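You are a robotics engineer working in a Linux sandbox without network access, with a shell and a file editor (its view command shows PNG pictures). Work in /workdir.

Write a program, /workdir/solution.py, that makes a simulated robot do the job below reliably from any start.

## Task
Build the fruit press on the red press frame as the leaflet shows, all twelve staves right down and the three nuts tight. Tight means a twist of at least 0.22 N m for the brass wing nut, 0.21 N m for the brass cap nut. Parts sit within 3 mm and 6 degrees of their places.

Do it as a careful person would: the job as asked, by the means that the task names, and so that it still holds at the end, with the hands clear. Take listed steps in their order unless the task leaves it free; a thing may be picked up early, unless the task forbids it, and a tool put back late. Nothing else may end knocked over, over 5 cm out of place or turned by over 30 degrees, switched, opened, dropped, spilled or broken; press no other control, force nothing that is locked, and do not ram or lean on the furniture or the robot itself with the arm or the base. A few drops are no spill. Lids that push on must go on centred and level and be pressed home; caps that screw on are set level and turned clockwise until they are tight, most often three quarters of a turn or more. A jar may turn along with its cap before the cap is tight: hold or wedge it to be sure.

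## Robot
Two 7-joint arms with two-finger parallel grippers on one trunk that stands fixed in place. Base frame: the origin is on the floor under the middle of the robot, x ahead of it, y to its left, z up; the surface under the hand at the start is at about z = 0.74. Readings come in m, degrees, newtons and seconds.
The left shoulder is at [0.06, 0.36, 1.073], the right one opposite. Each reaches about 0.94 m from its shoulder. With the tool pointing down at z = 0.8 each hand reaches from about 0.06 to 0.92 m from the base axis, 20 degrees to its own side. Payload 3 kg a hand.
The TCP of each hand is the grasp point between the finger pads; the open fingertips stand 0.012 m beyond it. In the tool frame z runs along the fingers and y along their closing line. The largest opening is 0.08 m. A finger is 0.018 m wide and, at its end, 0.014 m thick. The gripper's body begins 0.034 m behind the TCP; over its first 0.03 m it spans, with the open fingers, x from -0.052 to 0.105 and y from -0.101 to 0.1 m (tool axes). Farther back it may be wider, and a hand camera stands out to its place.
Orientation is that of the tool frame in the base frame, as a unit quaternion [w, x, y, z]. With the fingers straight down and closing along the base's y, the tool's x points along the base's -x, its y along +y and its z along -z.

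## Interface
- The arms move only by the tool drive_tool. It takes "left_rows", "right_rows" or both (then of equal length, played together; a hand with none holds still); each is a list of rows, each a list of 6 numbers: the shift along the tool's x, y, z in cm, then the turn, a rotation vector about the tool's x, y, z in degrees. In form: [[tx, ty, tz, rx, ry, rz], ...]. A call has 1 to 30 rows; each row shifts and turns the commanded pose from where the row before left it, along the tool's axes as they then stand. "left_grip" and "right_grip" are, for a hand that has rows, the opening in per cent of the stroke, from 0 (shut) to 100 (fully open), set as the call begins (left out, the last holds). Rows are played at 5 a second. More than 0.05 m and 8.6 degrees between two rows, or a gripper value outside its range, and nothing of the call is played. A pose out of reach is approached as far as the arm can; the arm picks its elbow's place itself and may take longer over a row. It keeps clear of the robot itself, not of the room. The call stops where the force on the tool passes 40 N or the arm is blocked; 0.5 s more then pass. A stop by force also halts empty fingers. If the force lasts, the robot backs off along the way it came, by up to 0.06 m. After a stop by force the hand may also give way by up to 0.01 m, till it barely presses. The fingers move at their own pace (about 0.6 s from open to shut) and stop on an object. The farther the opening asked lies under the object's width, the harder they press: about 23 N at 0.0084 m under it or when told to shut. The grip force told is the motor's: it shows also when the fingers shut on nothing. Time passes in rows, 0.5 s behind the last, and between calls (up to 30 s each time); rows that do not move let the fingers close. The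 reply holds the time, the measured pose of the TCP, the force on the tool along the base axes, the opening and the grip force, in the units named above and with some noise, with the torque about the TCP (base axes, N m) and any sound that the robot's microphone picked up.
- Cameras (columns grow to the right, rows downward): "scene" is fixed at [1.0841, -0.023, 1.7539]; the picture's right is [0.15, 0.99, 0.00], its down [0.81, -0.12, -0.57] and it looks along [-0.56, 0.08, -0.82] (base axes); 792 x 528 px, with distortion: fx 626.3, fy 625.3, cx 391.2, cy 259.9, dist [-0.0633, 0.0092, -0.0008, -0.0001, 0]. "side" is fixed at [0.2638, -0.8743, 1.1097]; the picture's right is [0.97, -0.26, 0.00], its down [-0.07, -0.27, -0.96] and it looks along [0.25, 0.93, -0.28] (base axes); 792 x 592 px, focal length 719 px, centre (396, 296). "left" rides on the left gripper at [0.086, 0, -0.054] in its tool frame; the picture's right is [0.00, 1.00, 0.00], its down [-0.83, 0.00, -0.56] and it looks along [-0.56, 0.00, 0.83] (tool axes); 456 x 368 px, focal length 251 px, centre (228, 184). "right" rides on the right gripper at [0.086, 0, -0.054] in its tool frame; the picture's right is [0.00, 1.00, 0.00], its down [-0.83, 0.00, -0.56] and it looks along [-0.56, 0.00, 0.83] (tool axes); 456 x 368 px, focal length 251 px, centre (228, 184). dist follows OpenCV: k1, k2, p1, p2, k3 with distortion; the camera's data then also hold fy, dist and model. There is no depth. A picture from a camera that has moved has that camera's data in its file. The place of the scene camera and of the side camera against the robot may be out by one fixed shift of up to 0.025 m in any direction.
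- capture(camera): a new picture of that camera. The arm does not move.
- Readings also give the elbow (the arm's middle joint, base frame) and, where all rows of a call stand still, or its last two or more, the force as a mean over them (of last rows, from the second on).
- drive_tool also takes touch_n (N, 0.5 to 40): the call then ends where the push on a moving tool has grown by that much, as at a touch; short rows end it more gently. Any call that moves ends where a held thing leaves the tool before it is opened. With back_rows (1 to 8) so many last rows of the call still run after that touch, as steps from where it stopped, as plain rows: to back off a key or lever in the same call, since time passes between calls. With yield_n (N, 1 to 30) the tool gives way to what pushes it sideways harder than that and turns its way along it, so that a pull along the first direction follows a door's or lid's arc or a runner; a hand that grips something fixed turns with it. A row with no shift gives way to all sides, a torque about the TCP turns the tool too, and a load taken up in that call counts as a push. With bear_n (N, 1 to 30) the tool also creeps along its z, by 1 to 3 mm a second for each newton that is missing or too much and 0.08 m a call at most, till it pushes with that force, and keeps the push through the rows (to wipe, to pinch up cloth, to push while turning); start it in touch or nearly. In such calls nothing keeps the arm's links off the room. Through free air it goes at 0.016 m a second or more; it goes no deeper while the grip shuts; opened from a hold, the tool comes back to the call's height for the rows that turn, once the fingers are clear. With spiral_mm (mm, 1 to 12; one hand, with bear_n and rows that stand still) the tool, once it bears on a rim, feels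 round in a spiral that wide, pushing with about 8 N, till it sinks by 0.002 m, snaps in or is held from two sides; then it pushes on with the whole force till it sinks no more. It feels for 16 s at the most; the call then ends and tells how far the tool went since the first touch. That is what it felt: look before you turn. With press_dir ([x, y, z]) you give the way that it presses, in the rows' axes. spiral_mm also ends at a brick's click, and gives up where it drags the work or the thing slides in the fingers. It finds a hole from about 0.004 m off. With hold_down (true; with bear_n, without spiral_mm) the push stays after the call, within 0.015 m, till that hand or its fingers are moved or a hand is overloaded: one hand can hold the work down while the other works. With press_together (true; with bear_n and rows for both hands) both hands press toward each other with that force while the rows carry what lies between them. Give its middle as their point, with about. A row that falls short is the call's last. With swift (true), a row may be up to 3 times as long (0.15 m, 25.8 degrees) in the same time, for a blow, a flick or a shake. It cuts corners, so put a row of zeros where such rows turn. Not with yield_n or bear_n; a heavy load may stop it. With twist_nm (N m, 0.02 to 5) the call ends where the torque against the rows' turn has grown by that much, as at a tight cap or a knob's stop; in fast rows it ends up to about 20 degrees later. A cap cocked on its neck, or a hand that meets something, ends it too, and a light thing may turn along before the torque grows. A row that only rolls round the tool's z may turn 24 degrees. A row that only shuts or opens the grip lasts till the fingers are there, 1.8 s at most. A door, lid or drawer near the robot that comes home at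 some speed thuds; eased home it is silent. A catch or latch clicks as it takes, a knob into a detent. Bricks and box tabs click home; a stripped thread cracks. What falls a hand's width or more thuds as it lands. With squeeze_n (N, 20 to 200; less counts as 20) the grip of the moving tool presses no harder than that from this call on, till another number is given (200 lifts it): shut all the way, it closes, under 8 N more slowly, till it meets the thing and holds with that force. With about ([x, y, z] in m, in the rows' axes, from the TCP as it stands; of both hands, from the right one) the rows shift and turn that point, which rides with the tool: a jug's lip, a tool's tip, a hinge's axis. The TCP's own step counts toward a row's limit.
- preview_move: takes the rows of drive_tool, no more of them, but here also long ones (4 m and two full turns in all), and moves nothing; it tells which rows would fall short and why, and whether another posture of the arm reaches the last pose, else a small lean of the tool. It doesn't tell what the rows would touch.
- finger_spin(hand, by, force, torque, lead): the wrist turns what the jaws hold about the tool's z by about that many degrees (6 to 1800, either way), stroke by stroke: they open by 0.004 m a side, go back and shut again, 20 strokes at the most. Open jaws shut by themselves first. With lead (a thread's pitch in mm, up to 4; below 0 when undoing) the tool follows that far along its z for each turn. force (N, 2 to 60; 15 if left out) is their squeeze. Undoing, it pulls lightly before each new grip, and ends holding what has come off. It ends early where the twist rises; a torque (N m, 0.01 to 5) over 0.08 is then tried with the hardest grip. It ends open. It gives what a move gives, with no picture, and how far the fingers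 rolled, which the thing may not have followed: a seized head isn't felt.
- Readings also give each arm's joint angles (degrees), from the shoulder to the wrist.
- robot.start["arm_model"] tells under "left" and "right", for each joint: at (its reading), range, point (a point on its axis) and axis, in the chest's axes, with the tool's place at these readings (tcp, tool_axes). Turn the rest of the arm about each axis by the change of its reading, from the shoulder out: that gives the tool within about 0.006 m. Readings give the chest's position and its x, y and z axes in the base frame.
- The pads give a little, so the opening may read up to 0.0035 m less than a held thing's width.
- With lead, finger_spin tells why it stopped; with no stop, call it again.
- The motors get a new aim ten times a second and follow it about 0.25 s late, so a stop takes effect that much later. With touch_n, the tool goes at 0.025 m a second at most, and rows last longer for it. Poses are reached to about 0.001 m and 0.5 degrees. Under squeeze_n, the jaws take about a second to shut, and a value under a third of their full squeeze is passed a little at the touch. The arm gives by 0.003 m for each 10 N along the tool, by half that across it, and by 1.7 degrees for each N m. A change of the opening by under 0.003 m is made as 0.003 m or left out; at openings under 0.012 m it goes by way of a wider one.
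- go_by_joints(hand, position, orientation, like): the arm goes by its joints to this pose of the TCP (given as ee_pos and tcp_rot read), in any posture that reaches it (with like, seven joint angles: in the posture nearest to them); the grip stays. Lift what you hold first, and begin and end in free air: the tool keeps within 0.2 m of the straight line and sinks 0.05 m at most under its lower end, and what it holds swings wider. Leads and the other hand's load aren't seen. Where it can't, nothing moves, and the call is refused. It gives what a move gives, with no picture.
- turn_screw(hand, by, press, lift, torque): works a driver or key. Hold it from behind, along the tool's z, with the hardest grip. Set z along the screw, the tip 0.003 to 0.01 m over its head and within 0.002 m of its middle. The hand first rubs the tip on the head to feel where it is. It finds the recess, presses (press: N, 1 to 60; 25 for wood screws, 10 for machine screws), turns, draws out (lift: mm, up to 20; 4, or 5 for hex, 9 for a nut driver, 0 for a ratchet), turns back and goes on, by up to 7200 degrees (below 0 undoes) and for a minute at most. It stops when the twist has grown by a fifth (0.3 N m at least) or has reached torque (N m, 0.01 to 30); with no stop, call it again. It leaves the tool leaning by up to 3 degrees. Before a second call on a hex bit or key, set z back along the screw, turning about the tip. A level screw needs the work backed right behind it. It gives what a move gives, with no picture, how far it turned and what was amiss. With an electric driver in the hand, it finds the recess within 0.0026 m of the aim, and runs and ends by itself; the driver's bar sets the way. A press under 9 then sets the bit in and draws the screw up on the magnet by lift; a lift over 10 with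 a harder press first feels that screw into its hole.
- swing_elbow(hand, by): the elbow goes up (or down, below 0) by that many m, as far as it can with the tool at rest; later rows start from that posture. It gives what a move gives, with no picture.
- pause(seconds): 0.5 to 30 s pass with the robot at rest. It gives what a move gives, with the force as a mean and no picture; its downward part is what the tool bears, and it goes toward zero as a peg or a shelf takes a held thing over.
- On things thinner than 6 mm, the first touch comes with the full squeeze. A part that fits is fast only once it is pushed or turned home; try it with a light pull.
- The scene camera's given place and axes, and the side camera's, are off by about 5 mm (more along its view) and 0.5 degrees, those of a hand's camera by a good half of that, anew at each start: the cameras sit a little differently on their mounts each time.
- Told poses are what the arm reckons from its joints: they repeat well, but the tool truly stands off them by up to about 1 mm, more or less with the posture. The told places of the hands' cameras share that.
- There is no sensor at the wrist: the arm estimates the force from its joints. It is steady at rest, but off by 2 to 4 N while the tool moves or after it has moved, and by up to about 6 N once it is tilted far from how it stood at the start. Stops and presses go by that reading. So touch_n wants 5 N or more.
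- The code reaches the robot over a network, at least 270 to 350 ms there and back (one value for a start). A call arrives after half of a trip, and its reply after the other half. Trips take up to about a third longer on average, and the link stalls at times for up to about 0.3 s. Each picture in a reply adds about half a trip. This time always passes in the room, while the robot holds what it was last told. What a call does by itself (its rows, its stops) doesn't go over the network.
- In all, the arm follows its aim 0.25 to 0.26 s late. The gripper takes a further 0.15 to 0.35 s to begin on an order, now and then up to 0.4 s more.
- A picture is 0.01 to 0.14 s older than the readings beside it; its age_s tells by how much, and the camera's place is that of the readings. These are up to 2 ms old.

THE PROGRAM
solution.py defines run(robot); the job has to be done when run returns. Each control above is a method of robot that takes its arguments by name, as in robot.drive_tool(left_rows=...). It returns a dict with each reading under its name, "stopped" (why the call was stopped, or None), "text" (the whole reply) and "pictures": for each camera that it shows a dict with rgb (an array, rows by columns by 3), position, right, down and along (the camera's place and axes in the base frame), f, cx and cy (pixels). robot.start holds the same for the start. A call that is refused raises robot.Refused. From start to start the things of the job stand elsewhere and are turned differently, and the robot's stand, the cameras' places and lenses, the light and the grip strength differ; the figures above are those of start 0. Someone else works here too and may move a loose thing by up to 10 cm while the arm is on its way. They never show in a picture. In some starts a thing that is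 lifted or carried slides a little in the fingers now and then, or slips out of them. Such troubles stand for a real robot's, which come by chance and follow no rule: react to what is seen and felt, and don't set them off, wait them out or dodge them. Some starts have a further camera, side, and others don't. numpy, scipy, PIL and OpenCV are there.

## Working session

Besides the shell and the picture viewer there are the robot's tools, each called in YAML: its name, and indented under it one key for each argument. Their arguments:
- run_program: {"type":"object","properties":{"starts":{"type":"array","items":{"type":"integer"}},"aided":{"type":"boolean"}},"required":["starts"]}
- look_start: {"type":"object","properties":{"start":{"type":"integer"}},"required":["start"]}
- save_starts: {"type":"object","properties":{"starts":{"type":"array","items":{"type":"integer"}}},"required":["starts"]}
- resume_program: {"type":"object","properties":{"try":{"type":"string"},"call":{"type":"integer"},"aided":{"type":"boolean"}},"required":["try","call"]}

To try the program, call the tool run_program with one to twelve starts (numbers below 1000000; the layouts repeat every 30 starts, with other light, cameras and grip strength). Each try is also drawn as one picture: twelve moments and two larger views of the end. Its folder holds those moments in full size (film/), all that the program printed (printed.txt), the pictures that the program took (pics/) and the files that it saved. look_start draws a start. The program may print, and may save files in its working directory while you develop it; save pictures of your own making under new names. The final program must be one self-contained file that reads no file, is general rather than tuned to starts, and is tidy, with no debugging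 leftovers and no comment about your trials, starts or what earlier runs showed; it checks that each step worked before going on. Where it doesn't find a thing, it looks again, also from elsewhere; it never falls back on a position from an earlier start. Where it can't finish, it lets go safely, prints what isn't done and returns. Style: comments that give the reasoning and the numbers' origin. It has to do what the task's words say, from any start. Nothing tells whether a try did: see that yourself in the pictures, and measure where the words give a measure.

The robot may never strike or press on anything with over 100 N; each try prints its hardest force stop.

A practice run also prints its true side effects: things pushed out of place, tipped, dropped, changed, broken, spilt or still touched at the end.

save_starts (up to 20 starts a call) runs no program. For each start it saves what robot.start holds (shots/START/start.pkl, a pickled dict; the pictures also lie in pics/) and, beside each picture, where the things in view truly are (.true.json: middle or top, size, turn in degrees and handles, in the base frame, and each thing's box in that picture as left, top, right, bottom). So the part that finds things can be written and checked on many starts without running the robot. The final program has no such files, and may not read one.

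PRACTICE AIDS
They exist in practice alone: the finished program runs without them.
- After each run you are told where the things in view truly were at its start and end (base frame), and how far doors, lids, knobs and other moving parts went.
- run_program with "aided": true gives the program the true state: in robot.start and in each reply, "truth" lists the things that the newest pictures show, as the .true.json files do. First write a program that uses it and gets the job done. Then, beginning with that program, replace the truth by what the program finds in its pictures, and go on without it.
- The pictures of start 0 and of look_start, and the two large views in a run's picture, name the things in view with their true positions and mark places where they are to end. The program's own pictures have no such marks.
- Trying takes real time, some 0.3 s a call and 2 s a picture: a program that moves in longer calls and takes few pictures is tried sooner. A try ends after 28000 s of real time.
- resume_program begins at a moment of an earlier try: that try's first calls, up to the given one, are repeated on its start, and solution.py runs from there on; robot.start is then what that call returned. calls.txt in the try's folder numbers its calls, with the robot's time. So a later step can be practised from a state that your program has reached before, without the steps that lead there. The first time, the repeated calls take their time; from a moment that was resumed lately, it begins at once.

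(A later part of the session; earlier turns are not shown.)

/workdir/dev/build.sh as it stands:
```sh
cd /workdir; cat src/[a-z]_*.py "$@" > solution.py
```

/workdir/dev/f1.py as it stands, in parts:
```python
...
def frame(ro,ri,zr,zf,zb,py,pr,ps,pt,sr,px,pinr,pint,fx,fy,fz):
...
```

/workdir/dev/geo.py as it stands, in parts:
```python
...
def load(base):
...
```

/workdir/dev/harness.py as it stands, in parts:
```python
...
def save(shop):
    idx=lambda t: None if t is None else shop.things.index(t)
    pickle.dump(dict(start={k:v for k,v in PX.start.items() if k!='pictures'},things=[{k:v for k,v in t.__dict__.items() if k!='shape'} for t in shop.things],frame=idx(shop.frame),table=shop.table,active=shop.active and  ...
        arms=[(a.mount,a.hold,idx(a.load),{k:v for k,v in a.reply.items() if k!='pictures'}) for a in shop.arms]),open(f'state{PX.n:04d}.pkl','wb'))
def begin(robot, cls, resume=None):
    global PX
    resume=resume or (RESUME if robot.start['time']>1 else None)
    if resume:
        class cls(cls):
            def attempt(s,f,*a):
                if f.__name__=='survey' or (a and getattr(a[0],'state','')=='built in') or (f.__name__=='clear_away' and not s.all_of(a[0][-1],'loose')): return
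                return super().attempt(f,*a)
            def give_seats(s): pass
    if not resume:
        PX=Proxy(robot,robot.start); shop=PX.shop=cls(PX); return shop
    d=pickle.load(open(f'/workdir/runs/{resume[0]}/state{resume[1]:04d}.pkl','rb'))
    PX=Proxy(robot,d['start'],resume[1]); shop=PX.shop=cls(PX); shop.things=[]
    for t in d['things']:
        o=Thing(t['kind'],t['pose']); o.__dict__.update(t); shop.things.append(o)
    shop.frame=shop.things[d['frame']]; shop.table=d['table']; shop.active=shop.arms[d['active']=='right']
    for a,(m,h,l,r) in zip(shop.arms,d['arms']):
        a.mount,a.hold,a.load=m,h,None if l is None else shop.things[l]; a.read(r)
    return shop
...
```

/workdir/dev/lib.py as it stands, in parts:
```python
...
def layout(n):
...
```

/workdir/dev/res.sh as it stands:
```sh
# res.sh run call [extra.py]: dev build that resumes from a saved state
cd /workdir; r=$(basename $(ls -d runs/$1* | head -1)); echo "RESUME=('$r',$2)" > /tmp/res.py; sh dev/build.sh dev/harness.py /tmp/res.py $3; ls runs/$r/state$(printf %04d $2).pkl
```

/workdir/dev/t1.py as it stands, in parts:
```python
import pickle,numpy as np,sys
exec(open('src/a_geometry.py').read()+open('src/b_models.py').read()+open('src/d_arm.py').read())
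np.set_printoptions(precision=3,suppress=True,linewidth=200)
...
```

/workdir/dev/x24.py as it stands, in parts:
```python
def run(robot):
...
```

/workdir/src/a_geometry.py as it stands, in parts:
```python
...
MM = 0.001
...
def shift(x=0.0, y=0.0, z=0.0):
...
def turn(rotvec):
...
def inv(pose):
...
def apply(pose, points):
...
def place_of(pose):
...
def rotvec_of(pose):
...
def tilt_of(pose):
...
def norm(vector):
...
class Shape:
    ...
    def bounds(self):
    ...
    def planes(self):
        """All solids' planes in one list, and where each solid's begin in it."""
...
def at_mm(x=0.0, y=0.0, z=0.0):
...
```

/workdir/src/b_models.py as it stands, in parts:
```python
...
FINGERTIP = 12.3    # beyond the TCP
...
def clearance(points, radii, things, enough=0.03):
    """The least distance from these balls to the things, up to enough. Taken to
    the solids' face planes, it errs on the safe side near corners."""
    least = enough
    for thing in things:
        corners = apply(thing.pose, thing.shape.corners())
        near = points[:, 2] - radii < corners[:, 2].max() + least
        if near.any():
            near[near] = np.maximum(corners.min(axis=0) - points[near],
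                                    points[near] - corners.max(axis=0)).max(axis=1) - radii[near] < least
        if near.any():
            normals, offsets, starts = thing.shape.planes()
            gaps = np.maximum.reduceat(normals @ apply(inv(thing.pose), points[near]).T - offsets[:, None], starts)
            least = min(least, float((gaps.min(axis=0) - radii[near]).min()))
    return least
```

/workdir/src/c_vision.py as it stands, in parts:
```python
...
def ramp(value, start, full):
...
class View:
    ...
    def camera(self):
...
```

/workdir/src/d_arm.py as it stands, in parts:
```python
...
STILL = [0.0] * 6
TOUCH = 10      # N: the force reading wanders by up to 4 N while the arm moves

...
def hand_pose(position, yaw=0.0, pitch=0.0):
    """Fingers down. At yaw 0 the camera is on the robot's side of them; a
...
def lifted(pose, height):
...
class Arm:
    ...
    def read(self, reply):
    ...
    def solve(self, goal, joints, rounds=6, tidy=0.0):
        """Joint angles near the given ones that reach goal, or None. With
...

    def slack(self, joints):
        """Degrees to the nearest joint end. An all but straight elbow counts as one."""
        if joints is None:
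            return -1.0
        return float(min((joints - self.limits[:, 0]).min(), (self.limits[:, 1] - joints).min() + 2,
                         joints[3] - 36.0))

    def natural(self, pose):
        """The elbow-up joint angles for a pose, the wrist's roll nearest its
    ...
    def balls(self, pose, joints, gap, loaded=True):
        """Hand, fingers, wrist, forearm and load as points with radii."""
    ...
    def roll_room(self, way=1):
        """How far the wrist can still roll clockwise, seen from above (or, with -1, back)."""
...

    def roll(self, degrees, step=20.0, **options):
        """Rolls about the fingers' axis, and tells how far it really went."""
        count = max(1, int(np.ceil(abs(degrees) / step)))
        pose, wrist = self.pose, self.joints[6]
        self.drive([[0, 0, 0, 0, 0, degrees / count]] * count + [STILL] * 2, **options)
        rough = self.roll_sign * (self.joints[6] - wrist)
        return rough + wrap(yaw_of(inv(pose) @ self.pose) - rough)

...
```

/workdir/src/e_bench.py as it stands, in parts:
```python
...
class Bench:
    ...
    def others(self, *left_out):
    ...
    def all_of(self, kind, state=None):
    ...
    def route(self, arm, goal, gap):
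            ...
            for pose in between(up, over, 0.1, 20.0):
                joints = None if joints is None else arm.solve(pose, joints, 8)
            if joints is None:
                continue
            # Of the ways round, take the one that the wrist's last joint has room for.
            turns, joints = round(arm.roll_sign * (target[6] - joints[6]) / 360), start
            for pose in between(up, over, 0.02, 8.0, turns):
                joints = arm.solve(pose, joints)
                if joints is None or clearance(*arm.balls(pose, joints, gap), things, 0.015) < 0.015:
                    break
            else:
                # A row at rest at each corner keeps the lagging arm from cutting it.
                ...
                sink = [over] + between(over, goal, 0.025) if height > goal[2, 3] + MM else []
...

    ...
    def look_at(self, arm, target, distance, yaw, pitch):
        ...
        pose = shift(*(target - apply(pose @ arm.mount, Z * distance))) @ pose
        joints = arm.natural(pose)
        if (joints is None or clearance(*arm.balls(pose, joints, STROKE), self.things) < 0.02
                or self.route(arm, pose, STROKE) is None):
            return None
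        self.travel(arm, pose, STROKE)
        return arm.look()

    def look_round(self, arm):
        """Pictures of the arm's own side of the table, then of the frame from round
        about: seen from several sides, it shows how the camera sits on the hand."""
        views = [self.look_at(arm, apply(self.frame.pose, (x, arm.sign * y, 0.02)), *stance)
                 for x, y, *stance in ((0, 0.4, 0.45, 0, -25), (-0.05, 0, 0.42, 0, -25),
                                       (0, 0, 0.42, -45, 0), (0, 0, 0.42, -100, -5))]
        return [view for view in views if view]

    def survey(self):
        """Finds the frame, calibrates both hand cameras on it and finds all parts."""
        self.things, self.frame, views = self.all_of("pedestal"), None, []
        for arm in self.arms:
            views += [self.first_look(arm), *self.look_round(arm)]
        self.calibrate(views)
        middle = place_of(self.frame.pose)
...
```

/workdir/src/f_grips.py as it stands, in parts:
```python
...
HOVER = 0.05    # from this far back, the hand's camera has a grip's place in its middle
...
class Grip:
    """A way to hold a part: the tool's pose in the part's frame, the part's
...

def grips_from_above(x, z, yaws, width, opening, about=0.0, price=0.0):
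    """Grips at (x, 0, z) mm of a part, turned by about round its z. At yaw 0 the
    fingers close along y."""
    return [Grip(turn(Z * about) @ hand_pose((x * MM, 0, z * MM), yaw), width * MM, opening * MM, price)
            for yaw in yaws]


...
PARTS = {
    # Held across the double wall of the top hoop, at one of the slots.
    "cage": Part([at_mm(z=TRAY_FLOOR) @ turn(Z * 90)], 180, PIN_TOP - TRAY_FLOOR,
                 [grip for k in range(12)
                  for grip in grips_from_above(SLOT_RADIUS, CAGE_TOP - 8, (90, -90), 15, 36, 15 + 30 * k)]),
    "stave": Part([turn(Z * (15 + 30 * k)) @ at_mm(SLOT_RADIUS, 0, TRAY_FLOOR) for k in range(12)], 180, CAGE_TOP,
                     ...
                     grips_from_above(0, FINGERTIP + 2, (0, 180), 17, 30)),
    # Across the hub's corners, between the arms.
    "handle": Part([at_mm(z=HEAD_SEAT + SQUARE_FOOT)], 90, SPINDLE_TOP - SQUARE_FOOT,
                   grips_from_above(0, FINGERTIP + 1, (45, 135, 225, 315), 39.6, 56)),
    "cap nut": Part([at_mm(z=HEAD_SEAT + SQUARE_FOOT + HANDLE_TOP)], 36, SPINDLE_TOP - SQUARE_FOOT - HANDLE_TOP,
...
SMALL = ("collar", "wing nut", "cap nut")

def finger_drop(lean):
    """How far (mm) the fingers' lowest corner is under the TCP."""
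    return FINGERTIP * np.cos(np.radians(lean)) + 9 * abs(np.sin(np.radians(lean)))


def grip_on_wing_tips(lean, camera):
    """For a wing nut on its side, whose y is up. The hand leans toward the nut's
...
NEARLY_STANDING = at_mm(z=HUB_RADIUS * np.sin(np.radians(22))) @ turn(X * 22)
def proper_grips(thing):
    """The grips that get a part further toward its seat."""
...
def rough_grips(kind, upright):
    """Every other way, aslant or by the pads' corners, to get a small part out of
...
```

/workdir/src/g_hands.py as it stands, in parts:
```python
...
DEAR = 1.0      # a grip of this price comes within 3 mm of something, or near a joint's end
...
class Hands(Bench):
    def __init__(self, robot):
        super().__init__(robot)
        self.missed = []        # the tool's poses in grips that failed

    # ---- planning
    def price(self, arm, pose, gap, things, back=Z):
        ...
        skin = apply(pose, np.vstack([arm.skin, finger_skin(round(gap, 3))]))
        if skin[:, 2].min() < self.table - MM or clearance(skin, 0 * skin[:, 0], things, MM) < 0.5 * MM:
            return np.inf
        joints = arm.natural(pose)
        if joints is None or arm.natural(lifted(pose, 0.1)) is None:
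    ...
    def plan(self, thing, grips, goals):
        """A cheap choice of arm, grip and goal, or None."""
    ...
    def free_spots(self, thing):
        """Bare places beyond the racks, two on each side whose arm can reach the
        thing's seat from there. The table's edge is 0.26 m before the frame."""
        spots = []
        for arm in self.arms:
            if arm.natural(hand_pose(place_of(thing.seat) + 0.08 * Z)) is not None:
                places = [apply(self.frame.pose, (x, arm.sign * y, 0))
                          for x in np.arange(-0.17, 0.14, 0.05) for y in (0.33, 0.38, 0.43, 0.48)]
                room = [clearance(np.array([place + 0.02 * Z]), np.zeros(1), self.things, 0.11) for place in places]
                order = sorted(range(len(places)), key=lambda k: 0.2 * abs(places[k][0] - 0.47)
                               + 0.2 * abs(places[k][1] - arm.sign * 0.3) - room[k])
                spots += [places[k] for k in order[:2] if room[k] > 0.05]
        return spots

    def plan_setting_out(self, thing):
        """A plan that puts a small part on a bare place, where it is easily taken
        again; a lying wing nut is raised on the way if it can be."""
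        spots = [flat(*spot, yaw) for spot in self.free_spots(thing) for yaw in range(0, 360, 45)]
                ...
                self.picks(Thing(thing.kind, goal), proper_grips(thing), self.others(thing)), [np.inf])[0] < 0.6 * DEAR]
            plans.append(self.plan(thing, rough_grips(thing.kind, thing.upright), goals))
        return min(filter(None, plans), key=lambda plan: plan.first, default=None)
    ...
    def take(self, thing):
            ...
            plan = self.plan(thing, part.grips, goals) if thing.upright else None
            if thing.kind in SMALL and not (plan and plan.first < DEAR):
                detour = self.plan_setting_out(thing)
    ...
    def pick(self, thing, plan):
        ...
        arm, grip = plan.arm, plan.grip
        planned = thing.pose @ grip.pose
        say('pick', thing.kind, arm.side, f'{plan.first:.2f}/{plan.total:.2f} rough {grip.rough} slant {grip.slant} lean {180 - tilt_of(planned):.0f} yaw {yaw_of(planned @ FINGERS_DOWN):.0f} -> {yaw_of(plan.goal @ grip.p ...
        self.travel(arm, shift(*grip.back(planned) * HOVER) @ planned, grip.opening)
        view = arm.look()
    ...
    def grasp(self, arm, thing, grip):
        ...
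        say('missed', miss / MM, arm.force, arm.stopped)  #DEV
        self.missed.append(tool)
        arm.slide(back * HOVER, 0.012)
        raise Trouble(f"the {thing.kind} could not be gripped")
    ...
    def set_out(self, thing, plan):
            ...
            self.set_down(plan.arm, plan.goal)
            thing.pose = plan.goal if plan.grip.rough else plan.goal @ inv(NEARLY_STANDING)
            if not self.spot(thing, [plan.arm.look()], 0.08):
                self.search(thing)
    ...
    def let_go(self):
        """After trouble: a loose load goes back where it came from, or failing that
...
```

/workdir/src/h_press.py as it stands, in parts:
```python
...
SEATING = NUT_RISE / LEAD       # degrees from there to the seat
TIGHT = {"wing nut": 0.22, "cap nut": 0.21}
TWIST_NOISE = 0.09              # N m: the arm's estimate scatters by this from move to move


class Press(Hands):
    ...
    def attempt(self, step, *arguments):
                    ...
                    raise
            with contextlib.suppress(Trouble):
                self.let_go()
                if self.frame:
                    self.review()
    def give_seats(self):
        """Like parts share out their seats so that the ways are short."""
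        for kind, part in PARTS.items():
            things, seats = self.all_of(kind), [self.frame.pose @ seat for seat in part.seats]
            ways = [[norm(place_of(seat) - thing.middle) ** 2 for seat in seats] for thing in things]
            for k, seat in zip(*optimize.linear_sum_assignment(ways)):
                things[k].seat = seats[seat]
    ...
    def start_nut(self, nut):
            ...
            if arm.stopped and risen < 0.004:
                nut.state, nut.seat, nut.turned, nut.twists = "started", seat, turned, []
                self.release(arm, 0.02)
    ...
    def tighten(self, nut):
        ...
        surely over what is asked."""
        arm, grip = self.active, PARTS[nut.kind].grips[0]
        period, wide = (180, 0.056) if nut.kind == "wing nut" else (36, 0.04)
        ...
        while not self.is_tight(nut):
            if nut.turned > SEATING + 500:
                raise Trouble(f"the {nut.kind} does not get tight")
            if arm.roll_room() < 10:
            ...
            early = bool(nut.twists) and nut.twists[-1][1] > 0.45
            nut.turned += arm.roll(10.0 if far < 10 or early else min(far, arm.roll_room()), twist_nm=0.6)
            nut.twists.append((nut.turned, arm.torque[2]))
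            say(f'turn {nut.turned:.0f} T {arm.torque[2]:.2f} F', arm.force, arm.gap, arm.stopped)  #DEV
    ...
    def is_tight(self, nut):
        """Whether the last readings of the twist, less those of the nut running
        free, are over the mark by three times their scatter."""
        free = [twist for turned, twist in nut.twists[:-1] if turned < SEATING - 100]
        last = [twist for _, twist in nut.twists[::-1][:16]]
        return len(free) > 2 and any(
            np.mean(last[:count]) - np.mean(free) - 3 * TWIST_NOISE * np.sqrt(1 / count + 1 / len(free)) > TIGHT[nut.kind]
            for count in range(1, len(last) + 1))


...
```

View /workdir/v/s.png

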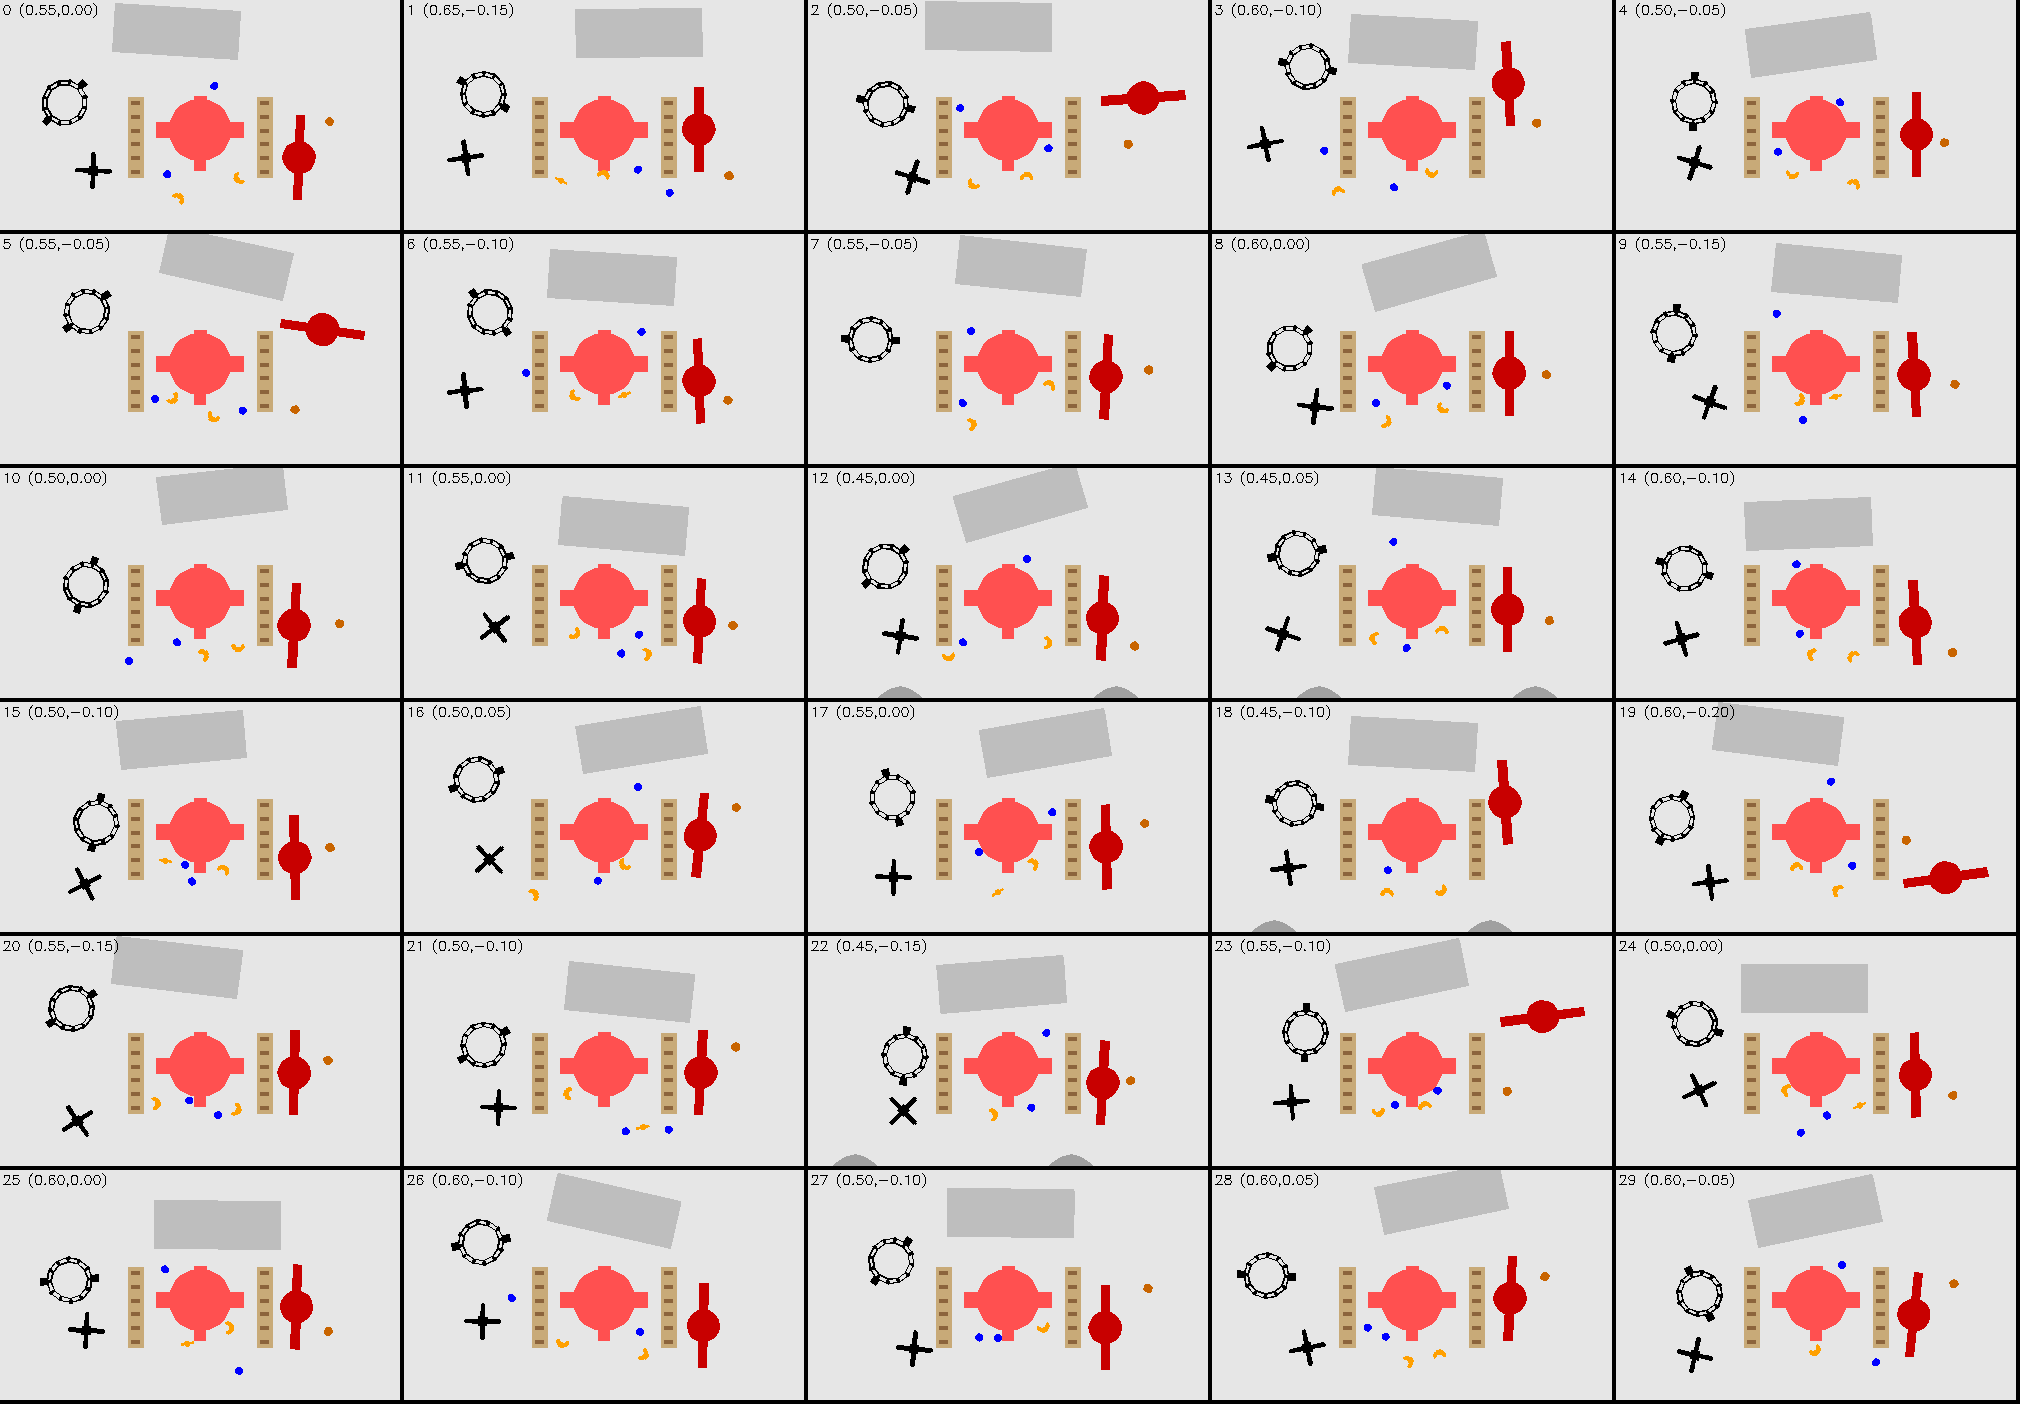

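```bash
cd /workdir && cp -r src dev/src_ctx4 && python - <<'E'
import re
def sub(f,a,b):
    s=open(f).read(); assert s.count(a)==1,(f,a,s.count(a)); open(f,'w').write(s.replace(a,b))
g='src/g_hands.py'
sub(g,'''        joints = arm.natural(pose)
        if joints is None or arm.natural(lifted(pose, 0.1)) is None:
            return np.inf
        points, radii = arm.balls(pose, joints, gap, False)
        room = 0.008
        for far, high in ((0, 0), (0.012, 0), (0.03, 0), *((HOVER, high) for high in np.arange(0, 0.2, 0.04))):
            room = clearance(points + far * back + high * Z, radii, things, room)
            if room < 0.5 * MM:
                return np.inf
        across = ramp(arm.sign * (self.frame.pose[1, 3] - pose[1, 3]), 0.05, 0.35)
        tried = sum(norm(place_of(pose) - place_of(other)) < 0.02 and norm(rotvec_of(inv(pose) @ other)) < 20
                    for other in self.missed)
        return float(ramp(arm.slack(joints), 25, 6) + 0.6 * across + 2 * ramp(room, 0.008, 0.0) ** 2 + 0.6 * tried
                     + (0.2 * abs(joints[6] - arm.limits[6].mean()) + 0.4 * abs(joints[4])) / 180)
''','''        joints = arm.natural(pose)
        if joints is None:
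            return np.inf
        across = ramp(arm.sign * (self.frame.pose[1, 3] - pose[1, 3]), 0.05, 0.35)
        tried = sum(norm(place_of(pose) - place_of(other)) < 0.02 and norm(rotvec_of(inv(pose) @ other)) < 20
                    for other in self.missed)
        price = 0.6 * (across + tried) + (0.2 * abs(joints[6] - arm.limits[6].mean()) + 0.4 * abs(joints[4])) / 180
        # The way in, traced back to the height at which a stave passes over the posts.
        room, slack = 0.008, arm.slack(joints)
        highs = np.arange(0, max(0.05, self.table + 0.33 - pose[2, 3]), 0.04)
        for far, high in ((0, 0), (0.012, 0), (0.03, 0), *((HOVER, high) for high in highs)):
            station = shift(*(far * back + high * Z)) @ pose
            joints = arm.solve(station, joints, 8)
            slack = min(slack, arm.slack(joints) + 4)
            if slack < 6:
                return np.inf
            room = clearance(*arm.balls(station, joints, gap, False), things, room)
            if room < 0.5 * MM:
                return np.inf
        return float(price + ramp(slack, 25, 6) + 2 * ramp(room, 0.008, 0.0) ** 2)
''')
sub(g,'''        """Bare places beyond the racks, two on each side whose arm can reach the
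        thing's seat from there. The table's edge is 0.26 m before the frame."""
        spots = []
        for arm in self.arms:
            if arm.natural(hand_pose(place_of(thing.seat) + 0.08 * Z)) is not None:
                places = [apply(self.frame.pose, (x, arm.sign * y, 0))
                          for x in np.arange(-0.17, 0.14, 0.05) for y in (0.33, 0.38, 0.43, 0.48)]
                room = [clearance(np.array([place + 0.02 * Z]), np.zeros(1), self.things, 0.11) for place in places]
                order = sorted(range(len(places)), key=lambda k: 0.2 * abs(places[k][0] - 0.47)
                               + 0.2 * abs(places[k][1] - arm.sign * 0.3) - room[k])
                spots += [places[k] for k in order[:2] if room[k] > 0.05]
        return spots
''','''        """Bare places beyond the racks, two on each side, from which an arm can take
        the thing to its seat. The table's edge is 0.26 m before the frame."""
        able = [arm for arm in self.arms if arm.stretch(place_of(thing.seat)) < REACH]
        radius, spots = np.abs(thing.shape.bounds())[:, :2].max(), []
        for side in (1, -1):
            rated = []
            for x, y in itertools.product(np.arange(-0.17, 0.14, 0.05), (0.33, 0.38, 0.43, 0.48)):
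                place = apply(self.frame.pose, (x, side * y, 0))
                room = clearance(np.array([place + 0.005 * Z]), np.zeros(1), self.others(thing), 0.11)
                # An arm is most at ease 0.45 m from its shoulder.
                strain = min((abs(arm.stretch(place) - 0.45) for arm in able), default=1.0)
                if room > radius + 0.025 and strain < REACH - 0.47 and norm(place - thing.middle) > 0.06:
                    rated.append((0.3 * strain - room, place))
            spots += [place for _, place in sorted(rated, key=lambda item: item[0])[:2]]
        return spots
''')
sub(g,'''        """A plan that puts a small part on a bare place, where it is easily taken
        again; a lying wing nut is raised on the way if it can be."""''','''        """A plan that puts a part on a bare place, where it is easily taken again;
        a lying wing nut is raised on the way if it can be."""''')
sub(g,'''plans.append(self.plan(thing, rough_grips(thing.kind, thing.upright), goals))''','''plans.append(self.plan(thing, rough_grips(thing.kind, thing.upright) or proper_grips(thing), goals))''')
sub(g,'''if thing.kind in SMALL and not (plan and plan.first < DEAR):''','''if plan is None or (thing.kind in SMALL and plan.first > DEAR):''')
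sub(g,'''            thing.pose = plan.goal if plan.grip.rough else plan.goal @ inv(NEARLY_STANDING)
''','''            thing.pose = plan.goal if plan.grip.rough or tilt_of(plan.goal) < 5 else plan.goal @ inv(NEARLY_STANDING)
''')
sub(g,'''        self.missed = []        # the tool's poses in grips that failed
''','''        self.trying = []        # the tool's pose in the grip that is being tried
        self.missed = []        # and in those that ended in trouble
''')
sub(g,'''        planned = thing.pose @ grip.pose
''','''        planned = thing.pose @ grip.pose
        self.trying = [planned]
''')
sub(g,'''        self.missed.append(tool)
''','')
d='src/d_arm.py'
sub(d,'''TOUCH = 10 ''','''REACH = 0.77    # from the shoulder, level, with the fingers down and room to rise
TOUCH = 10 ''')
sub(d,'''    def slack(self, joints):''','''    def stretch(self, place):
        return norm((place - self.pivots[0])[:2])

    def slack(self, joints):''')
sub(d,'''    def roll(self, degrees, step=20.0, **options):''','''    def roll(self, degrees, step=20.0, rest=2, **options):''')
sub(d,'''degrees / count]] * count + [STILL] * 2''','''degrees / count]] * count + [STILL] * rest''')
e='src/e_bench.py'
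sub(e,'''if joints is None or clearance(*arm.balls(pose, joints, gap), things, 0.015) < 0.015:''','''if arm.slack(joints) < 0 or clearance(*arm.balls(pose, joints, gap), things, 0.015) < 0.015:''')
f='src/f_grips.py'
sub(f,'''def grips_from_above(x, z, yaws, width, opening, about=0.0, price=0.0):
    """Grips at (x, 0, z) mm of a part, turned by about round its z. At yaw 0 the
    fingers close along y."""
    return [Grip(turn(Z * about) @ hand_pose((x * MM, 0, z * MM), yaw), width * MM, opening * MM, price)
            for yaw in yaws]
''','''def grips_from_above(x, z, yaws, width, opening, about=0.0, price=0.0, lean=0.0):
    """Grips at (x, 0, z) mm of a part, turned by about round its z. At yaw 0 the
    fingers close along y; a lean above 0 is away from the camera."""
    return [Grip(turn(Z * about) @ hand_pose((x * MM, 0, z * MM), yaw, -lean), width * MM, opening * MM, price)
            for yaw in yaws]


def finger_drop(lean):
    """How far (mm) the fingers' lowest corner is under the TCP."""
    return FINGERTIP * np.cos(np.radians(lean)) + 9 * abs(np.sin(np.radians(lean)))
''')
sub(f,'''def finger_drop(lean):
    """How far (mm) the fingers' lowest corner is under the TCP."""
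    return FINGERTIP * np.cos(np.radians(lean)) + 9 * abs(np.sin(np.radians(lean)))


def grip_on''','def grip_on')
sub(f,'''    # Across the hub's corners, between the arms.''','''    # Across the hub's corners, between the arms; close to the robot the hand has to lean.''')
sub(f,'''                   grips_from_above(0, FINGERTIP + 1, (45, 135, 225, 315), 39.6, 56)),''','''                   [grip for lean in (0, 15, -15) for grip in grips_from_above(
                       0, finger_drop(lean) + 1, (45, 135, 225, 315), 39.6, 56, price=abs(lean) / 30, lean=lean)]),''')
h='src/h_press.py'
sub(h,'''TWIST_NOISE = 0.09              # N m: the arm's estimate scatters by this from move to move
''','''TWIST_NOISE = 0.085             # N m: the arm's estimate scatters by this from move to move
# A weak grip slips round the smooth cap nut at about the mark. Under that twist the nut
# creeps on, 0.4 degrees a second for each N m, and holds 0.025 N m more for each degree:
# so it gains a hundredth in each step, as a step lasts a good second.
CREEP = 0.01
''')
sub(h,'''            with contextlib.suppress(Trouble):
                self.let_go()
                if self.frame:''','''            self.missed += self.trying
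            self.trying = []
            with contextlib.suppress(Trouble):
                self.let_go()
                if self.frame:''')
sub(h,'''        """Like parts share out their seats so that the ways are short."""
        for kind, part in PARTS.items():
            things, seats = self.all_of(kind), [self.frame.pose @ seat for seat in part.seats]
            ways = [[norm(place_of(seat) - thing.middle) ** 2 for seat in seats] for thing in things]
''','''        """Like parts share out their seats so that the ways are short, and within one arm's reach."""
        def way(start, end):
            stretch = min(max(arm.stretch(start), arm.stretch(end)) for arm in self.arms)
            return norm(end - start) ** 2 + 100 * max(0.0, stretch - REACH + 0.05) ** 2

        for kind, part in PARTS.items():
            things, seats = self.all_of(kind), [self.frame.pose @ seat for seat in part.seats]
            ways = [[way(thing.middle, place_of(seat)) for seat in seats] for thing in things]
''')
sub(h,'''nut.state, nut.seat, nut.turned, nut.twists = "started", seat, turned, []''','''nut.state, nut.seat, nut.arm, nut.turned, nut.twists = "started", seat, arm, turned, []''')
sub(h,'''arm, grip = self.active, PARTS[nut.kind].grips[0]''','''arm, grip = nut.arm, PARTS[nut.kind].grips[0]''')
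sub(h,'''            if nut.turned > SEATING + 500:
''','''            if len(nut.twists) > 400:
''')
sub(h,'''            nut.turned += arm.roll(10.0 if far < 10 or early else min(far, arm.roll_room()), twist_nm=0.6)
''','''            if far < 10 or early:
                nut.turned += arm.roll(6.0, rest=0)
            else:
                nut.turned += arm.roll(min(far, arm.roll_room()), twist_nm=0.6)
''')
sub(h,'''        """Whether the last readings of the twist, less those of the nut running
        free, are over the mark by three times their scatter."""
        free = [twist for turned, twist in nut.twists[:-1] if turned < SEATING - 100]
        last = [twist for _, twist in nut.twists[::-1][:16]]
        return len(free) > 2 and any(
            np.mean(last[:count]) - np.mean(free) - 3 * TWIST_NOISE * np.sqrt(1 / count + 1 / len(free)) > TIGHT[nut.kind]
            for count in range(1, len(last) + 1))
''','''        """Whether the last readings of the twist, less those of the nut running free
        and less three times their scatter, make 1.4 times the mark."""
        free = [twist for turned, twist in nut.twists[:-1] if turned < SEATING - 80]
        if len(free) < 3:
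            return False
        counts = np.arange(1, len(nut.twists) + 1)
        means = np.cumsum([twist for _, twist in nut.twists[::-1]]) / counts - np.mean(free)
        sure = means - 3 * TWIST_NOISE * np.sqrt(1 / counts + 1 / len(free))
        return bool((sure * (1 + CREEP * counts) > 1.4 * TIGHT[nut.kind]).any())
''')
sub('dev/harness.py',"things=[{k:v for k,v in t.__dict__.items() if k!='shape'} for t in shop.things]","things=[{k:v.side if k=='arm' else v for k,v in t.__dict__.items() if k!='shape'} for t in shop.things]")
sub('dev/harness.py',"o.__dict__.update(t); shop.things.append(o)","o.__dict__.update(t); shop.things.append(o); o.arm=shop.arms[t.get('arm',d['active'])=='right']")
E
python - <<'E'
import pickle
exec(open('/workdir/dev/lib.py').read())
L=pickle.load(open('/workdir/dev/layouts.pkl','rb'))
for n in range(30):
    T=[t for t in L[n] if t[1][0,3]>.05]; c=T[2][1]
    have=[t[0] for t in T]
    add=[]
    if 'handle' not in have: add.append(('handle',c@at_mm(-110,380),'loose'))
    if have.count('wing nut')<2: add.append(('wing nut',c@at_mm(-200,-60),'loose'))
    if have.count('collar')<2: add.append(('collar',c@at_mm(-200,-120),'loose'))
    if add: print(n,[a[0] for a in add]); L[n]=list(L[n])+add
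pickle.dump(L,open('/workdir/dev/layouts.pkl','wb'))
E
(python dev/dry.py 1 13 21 3 > /tmp/d1.txt 2>&1 &) ; python dev/dry.py 19 27 17 > /tmp/d2.txt 2>&1; sleep 20; cat /tmp/d1.txt /tmp/d2.txt | cut -c1-500
```

```text
5 ['handle']
7 ['handle']
10 ['handle']
18 ['collar']
22 ['wing nut']
27 ['wing nut']
29 ['wing nut']
Still running in the background as job /tmp/bash_jobs.1000/44cf8ed832ac (pid 5262).
```

```bash
cd /workdir; cat /tmp/d1.txt /tmp/d2.txt | cut -c1-500; cat > /tmp/prof.py <<'E'
import cProfile,pstats,sys
sys.argv=['x','4']
cProfile.run(open('/workdir/dev/dry.py').read(),'/tmp/prof.out')
pstats.Stats('/tmp/prof.out').sort_stats('cumtime').print_stats(22)
E
timeout 550 python /tmp/prof.py | cut -c1-160 | grep -v "^$"
```

```text
1 cpu 41 sim 605 picks 22 !! hits (-0.0006163342782382966, 'frame') right [ 0.497 -0.147  0.785]
13 cpu 228 sim 693 picks 26 collar|0.61/0.65|10|R wing|0.50/0.53|0|R wing|0.60/0.66|20|R handle|1.28/1.33|15 cap|0.69/0.74|34|R
21 cpu 81 sim 593 picks 22 stave|0.95/1.08|0 wing|0.67/0.71|10|R
3 cpu 56 sim 624 picks 23 wing|0.35/0.36|0|R
19 cpu 126 sim 712 picks 26 stave|1.11/1.19|0 collar|0.80/0.85|10|R wing|0.55/0.57|0|R wing|0.86/0.91|20|R
27 cpu 227 sim 644 picks 24 stave|1.05/1.11|0 collar|0.84/0.91|48|R|S collar|0.56/0.59|10|R wing|0.78/0.85|34|R
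17 cpu 261 sim 651 picks 24 collar|0.44/0.51|10|R collar|2.24/2.39|48|R wing|0.67/0.82|10|R
4 cpu 150 sim 680 picks 25 collar|0.79/0.85|20|R collar|0.69/0.72|10|R wing|0.35/0.36|0|R
Tue Dec 29 10:46:35 2026    /tmp/prof.out
         29977773 function calls (29922662 primitive calls) in 150.590 seconds
   Ordered by: cumulative time
   List reduced from 2678 to 22 due to restriction <22>
   ncalls  tottime  percall  cumtime  percall filename:lineno(function)
    544/1    0.010    0.000  150.624  150.624 {built-in method builtins.exec}
        1    0.000    0.000  149.852  149.852 /workdir/src/h_press.py:19(build)
       23    0.000    0.000  149.844    6.515 <string>:38(attempt)
    11939    0.332    0.000  131.261    0.011 /workdir/src/g_hands.py:27(price)
    52749   47.451    0.001  123.037    0.002 /workdir/src/b_models.py:257(clearance)
      207    0.112    0.001  122.268    0.591 /workdir/src/g_hands.py:54(picks)
        2    0.001    0.000  117.943   58.971 /workdir/src/h_press.py:60(clear_away)
  129/128    0.000    0.000   86.465    0.676 {built-in method builtins.next}
       14    0.000    0.000   86.090    6.149 /workdir/src/g_hands.py:69(effort)
       26    0.011    0.000   43.899    1.688 /workdir/src/g_hands.py:74(plan)
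        5    0.002    0.000   38.748    7.750 /workdir/src/g_hands.py:106(plan_setting_out)
  3382195   37.152    0.000   37.152    0.000 {method 'reduce' of 'numpy.ufunc' objects}
  1447543    0.606    0.000   33.954    0.000 {method 'max' of 'numpy.ndarray' objects}
    62881   33.421    0.001   33.421    0.001 {method 'reduceat' of 'numpy.ufunc' objects}
       20    0.000    0.000   31.901    1.595 /workdir/src/h_press.py:84(put_in)
       20    0.001    0.000   25.825    1.291 /workdir/src/g_hands.py:120(take)
    13619    1.545    0.000   14.359    0.001 /workdir/src/d_arm.py:91(solve)
        3    0.000    0.000   14.055    4.685 <string>:37(screw_on)
       50    0.000    0.000   12.578    0.252 /workdir/src/e_bench.py:67(travel)
       58    0.001    0.000   12.577    0.217 /workdir/src/e_bench.py:74(fly)
      253    0.006    0.000   10.385    0.041 /workdir/src/d_arm.py:147(drive)
```

```bash
cd /workdir && python - <<'E'
f='src/b_models.py'; s=open(f).read(); k=s.index('    least = enough\n')
s=s[:k]+'''    least, columns = enough, np.vstack([points.T, np.ones(len(points))]).astype(np.float32)
    for thing in things:
        local = inv(thing.pose)[:3].astype(np.float32) @ columns
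        low, high = np.float32(thing.shape.bounds())[..., None]
        near = np.maximum(low - local, local - high).max(axis=0) - radii < least
        if near.any():
            normals, offsets, starts = thing.shape.planes()
            gaps = np.maximum.reduceat(local[:, near].T @ np.float32(normals.T) - np.float32(offsets), starts, axis=1)
            least = min(least, float((gaps.min(axis=1) - radii[near]).min()))
    return least
'''
open(f,'w').write(s)
E
cat > /tmp/b.py <<'E'
exec(open('/workdir/dev/lib.py').read())
s=layout(4);arm=s.arms[1];t=s.all_of('collar')[0]
G=rough_grips('collar',True)[::10];t0=time.time();P=[s.price(arm,t.pose@g.pose,g.opening,s.others(t)) for g in G];print(len(G),time.time()-t0,np.isfinite(P).sum())
import cProfile;cProfile.run('[s.price(arm,t.pose@g.pose,g.opening,s.others(t)) for g in G]',sort='tottime')
E
python /tmp/b.py | head -18 | cut -c1-150; nproc; echo $OMP_NUM_THREADS $OPENBLAS_NUM_THREADS
```

```text
162 0.5822963714599609 2
         129382 function calls in 0.585 seconds

   Ordered by: internal time

   ncalls  tottime  percall  cumtime  percall filename:lineno(function)
      249    0.239    0.001    0.239    0.001 {method 'reduceat' of 'numpy.ufunc' objects}
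      199    0.176    0.001    0.497    0.002 b_models.py:257(clearance)
    11868    0.036    0.000    0.036    0.000 {method 'reduce' of 'numpy.ufunc' objects}
     5222    0.023    0.000    0.034    0.000 a_geometry.py:48(inv)
      284    0.018    0.000    0.020    0.000 d_arm.py:78(forward)
     6348    0.010    0.000    0.014    0.000 _twodim_base_impl.py:176(eye)
       71    0.006    0.000    0.061    0.001 d_arm.py:91(solve)
      310    0.006    0.000    0.006    0.000 a_geometry.py:55(apply)
      607    0.006    0.000    0.008    0.000 shape_base.py:220(vstack)
      235    0.005    0.000    0.018    0.000 a_geometry.py:63(rotvec_of)
      235    0.004    0.000    0.009    0.000 numeric.py:2373(isclose)
     5949    0.004    0.000    0.004    0.000 {method 'astype' of 'numpy.ndarray' objects}
2
Exception ignored on flushing sys.stdout:
BrokenPipeError: [Errno 32] Broken pipe
```

```bash
cd /workdir && python - <<'E'
def sub(f,a,b):
    s=open(f).read(); assert s.count(a)==1,(f,a,s.count(a)); open(f,'w').write(s.replace(a,b))
sub('src/g_hands.py','''        if skin[:, 2].min() < self.table - MM or clearance(skin, 0 * skin[:, 0], things, MM) < 0.5 * MM:
            return np.inf
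''','''        # A few of the hand's points rule most poses out at little cost.
        if skin[:, 2].min() < self.table - MM or any(
                clearance(skin[::every], 0.0, things, MM) < 0.5 * MM for every in (11, 1)):
            return np.inf
''')
sub('src/b_models.py','''    least, columns = enough, np.vstack([points.T, np.ones(len(points))]).astype(np.float32)
    for thing in things:
''','''    least, columns = enough, np.vstack([points.T, np.ones(len(points))]).astype(np.float32)
    radii = np.broadcast_to(radii, len(points))
    for thing in things:
        if least < 0:
            break
''')
sub('src/g_hands.py','clearance(np.array([place + 0.005 * Z]), np.zeros(1),','clearance(np.array([place + 0.005 * Z]), 0.0,')
E
python /tmp/b.py 2>/dev/null| head -8 | cut -c1-150; sh dev/build.sh dev/harness.py; python -c "import ast;ast.parse(open('solution.py').read())"
```

```text
162 0.2285168170928955 2
         101240 function calls (101050 primitive calls) in 0.256 seconds

   Ordered by: internal time

   ncalls  tottime  percall  cumtime  percall filename:lineno(function)
      262    0.072    0.000    0.072    0.000 {method 'reduceat' of 'numpy.ufunc' objects}
      227    0.058    0.000    0.170    0.001 b_models.py:257(clearance)
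```

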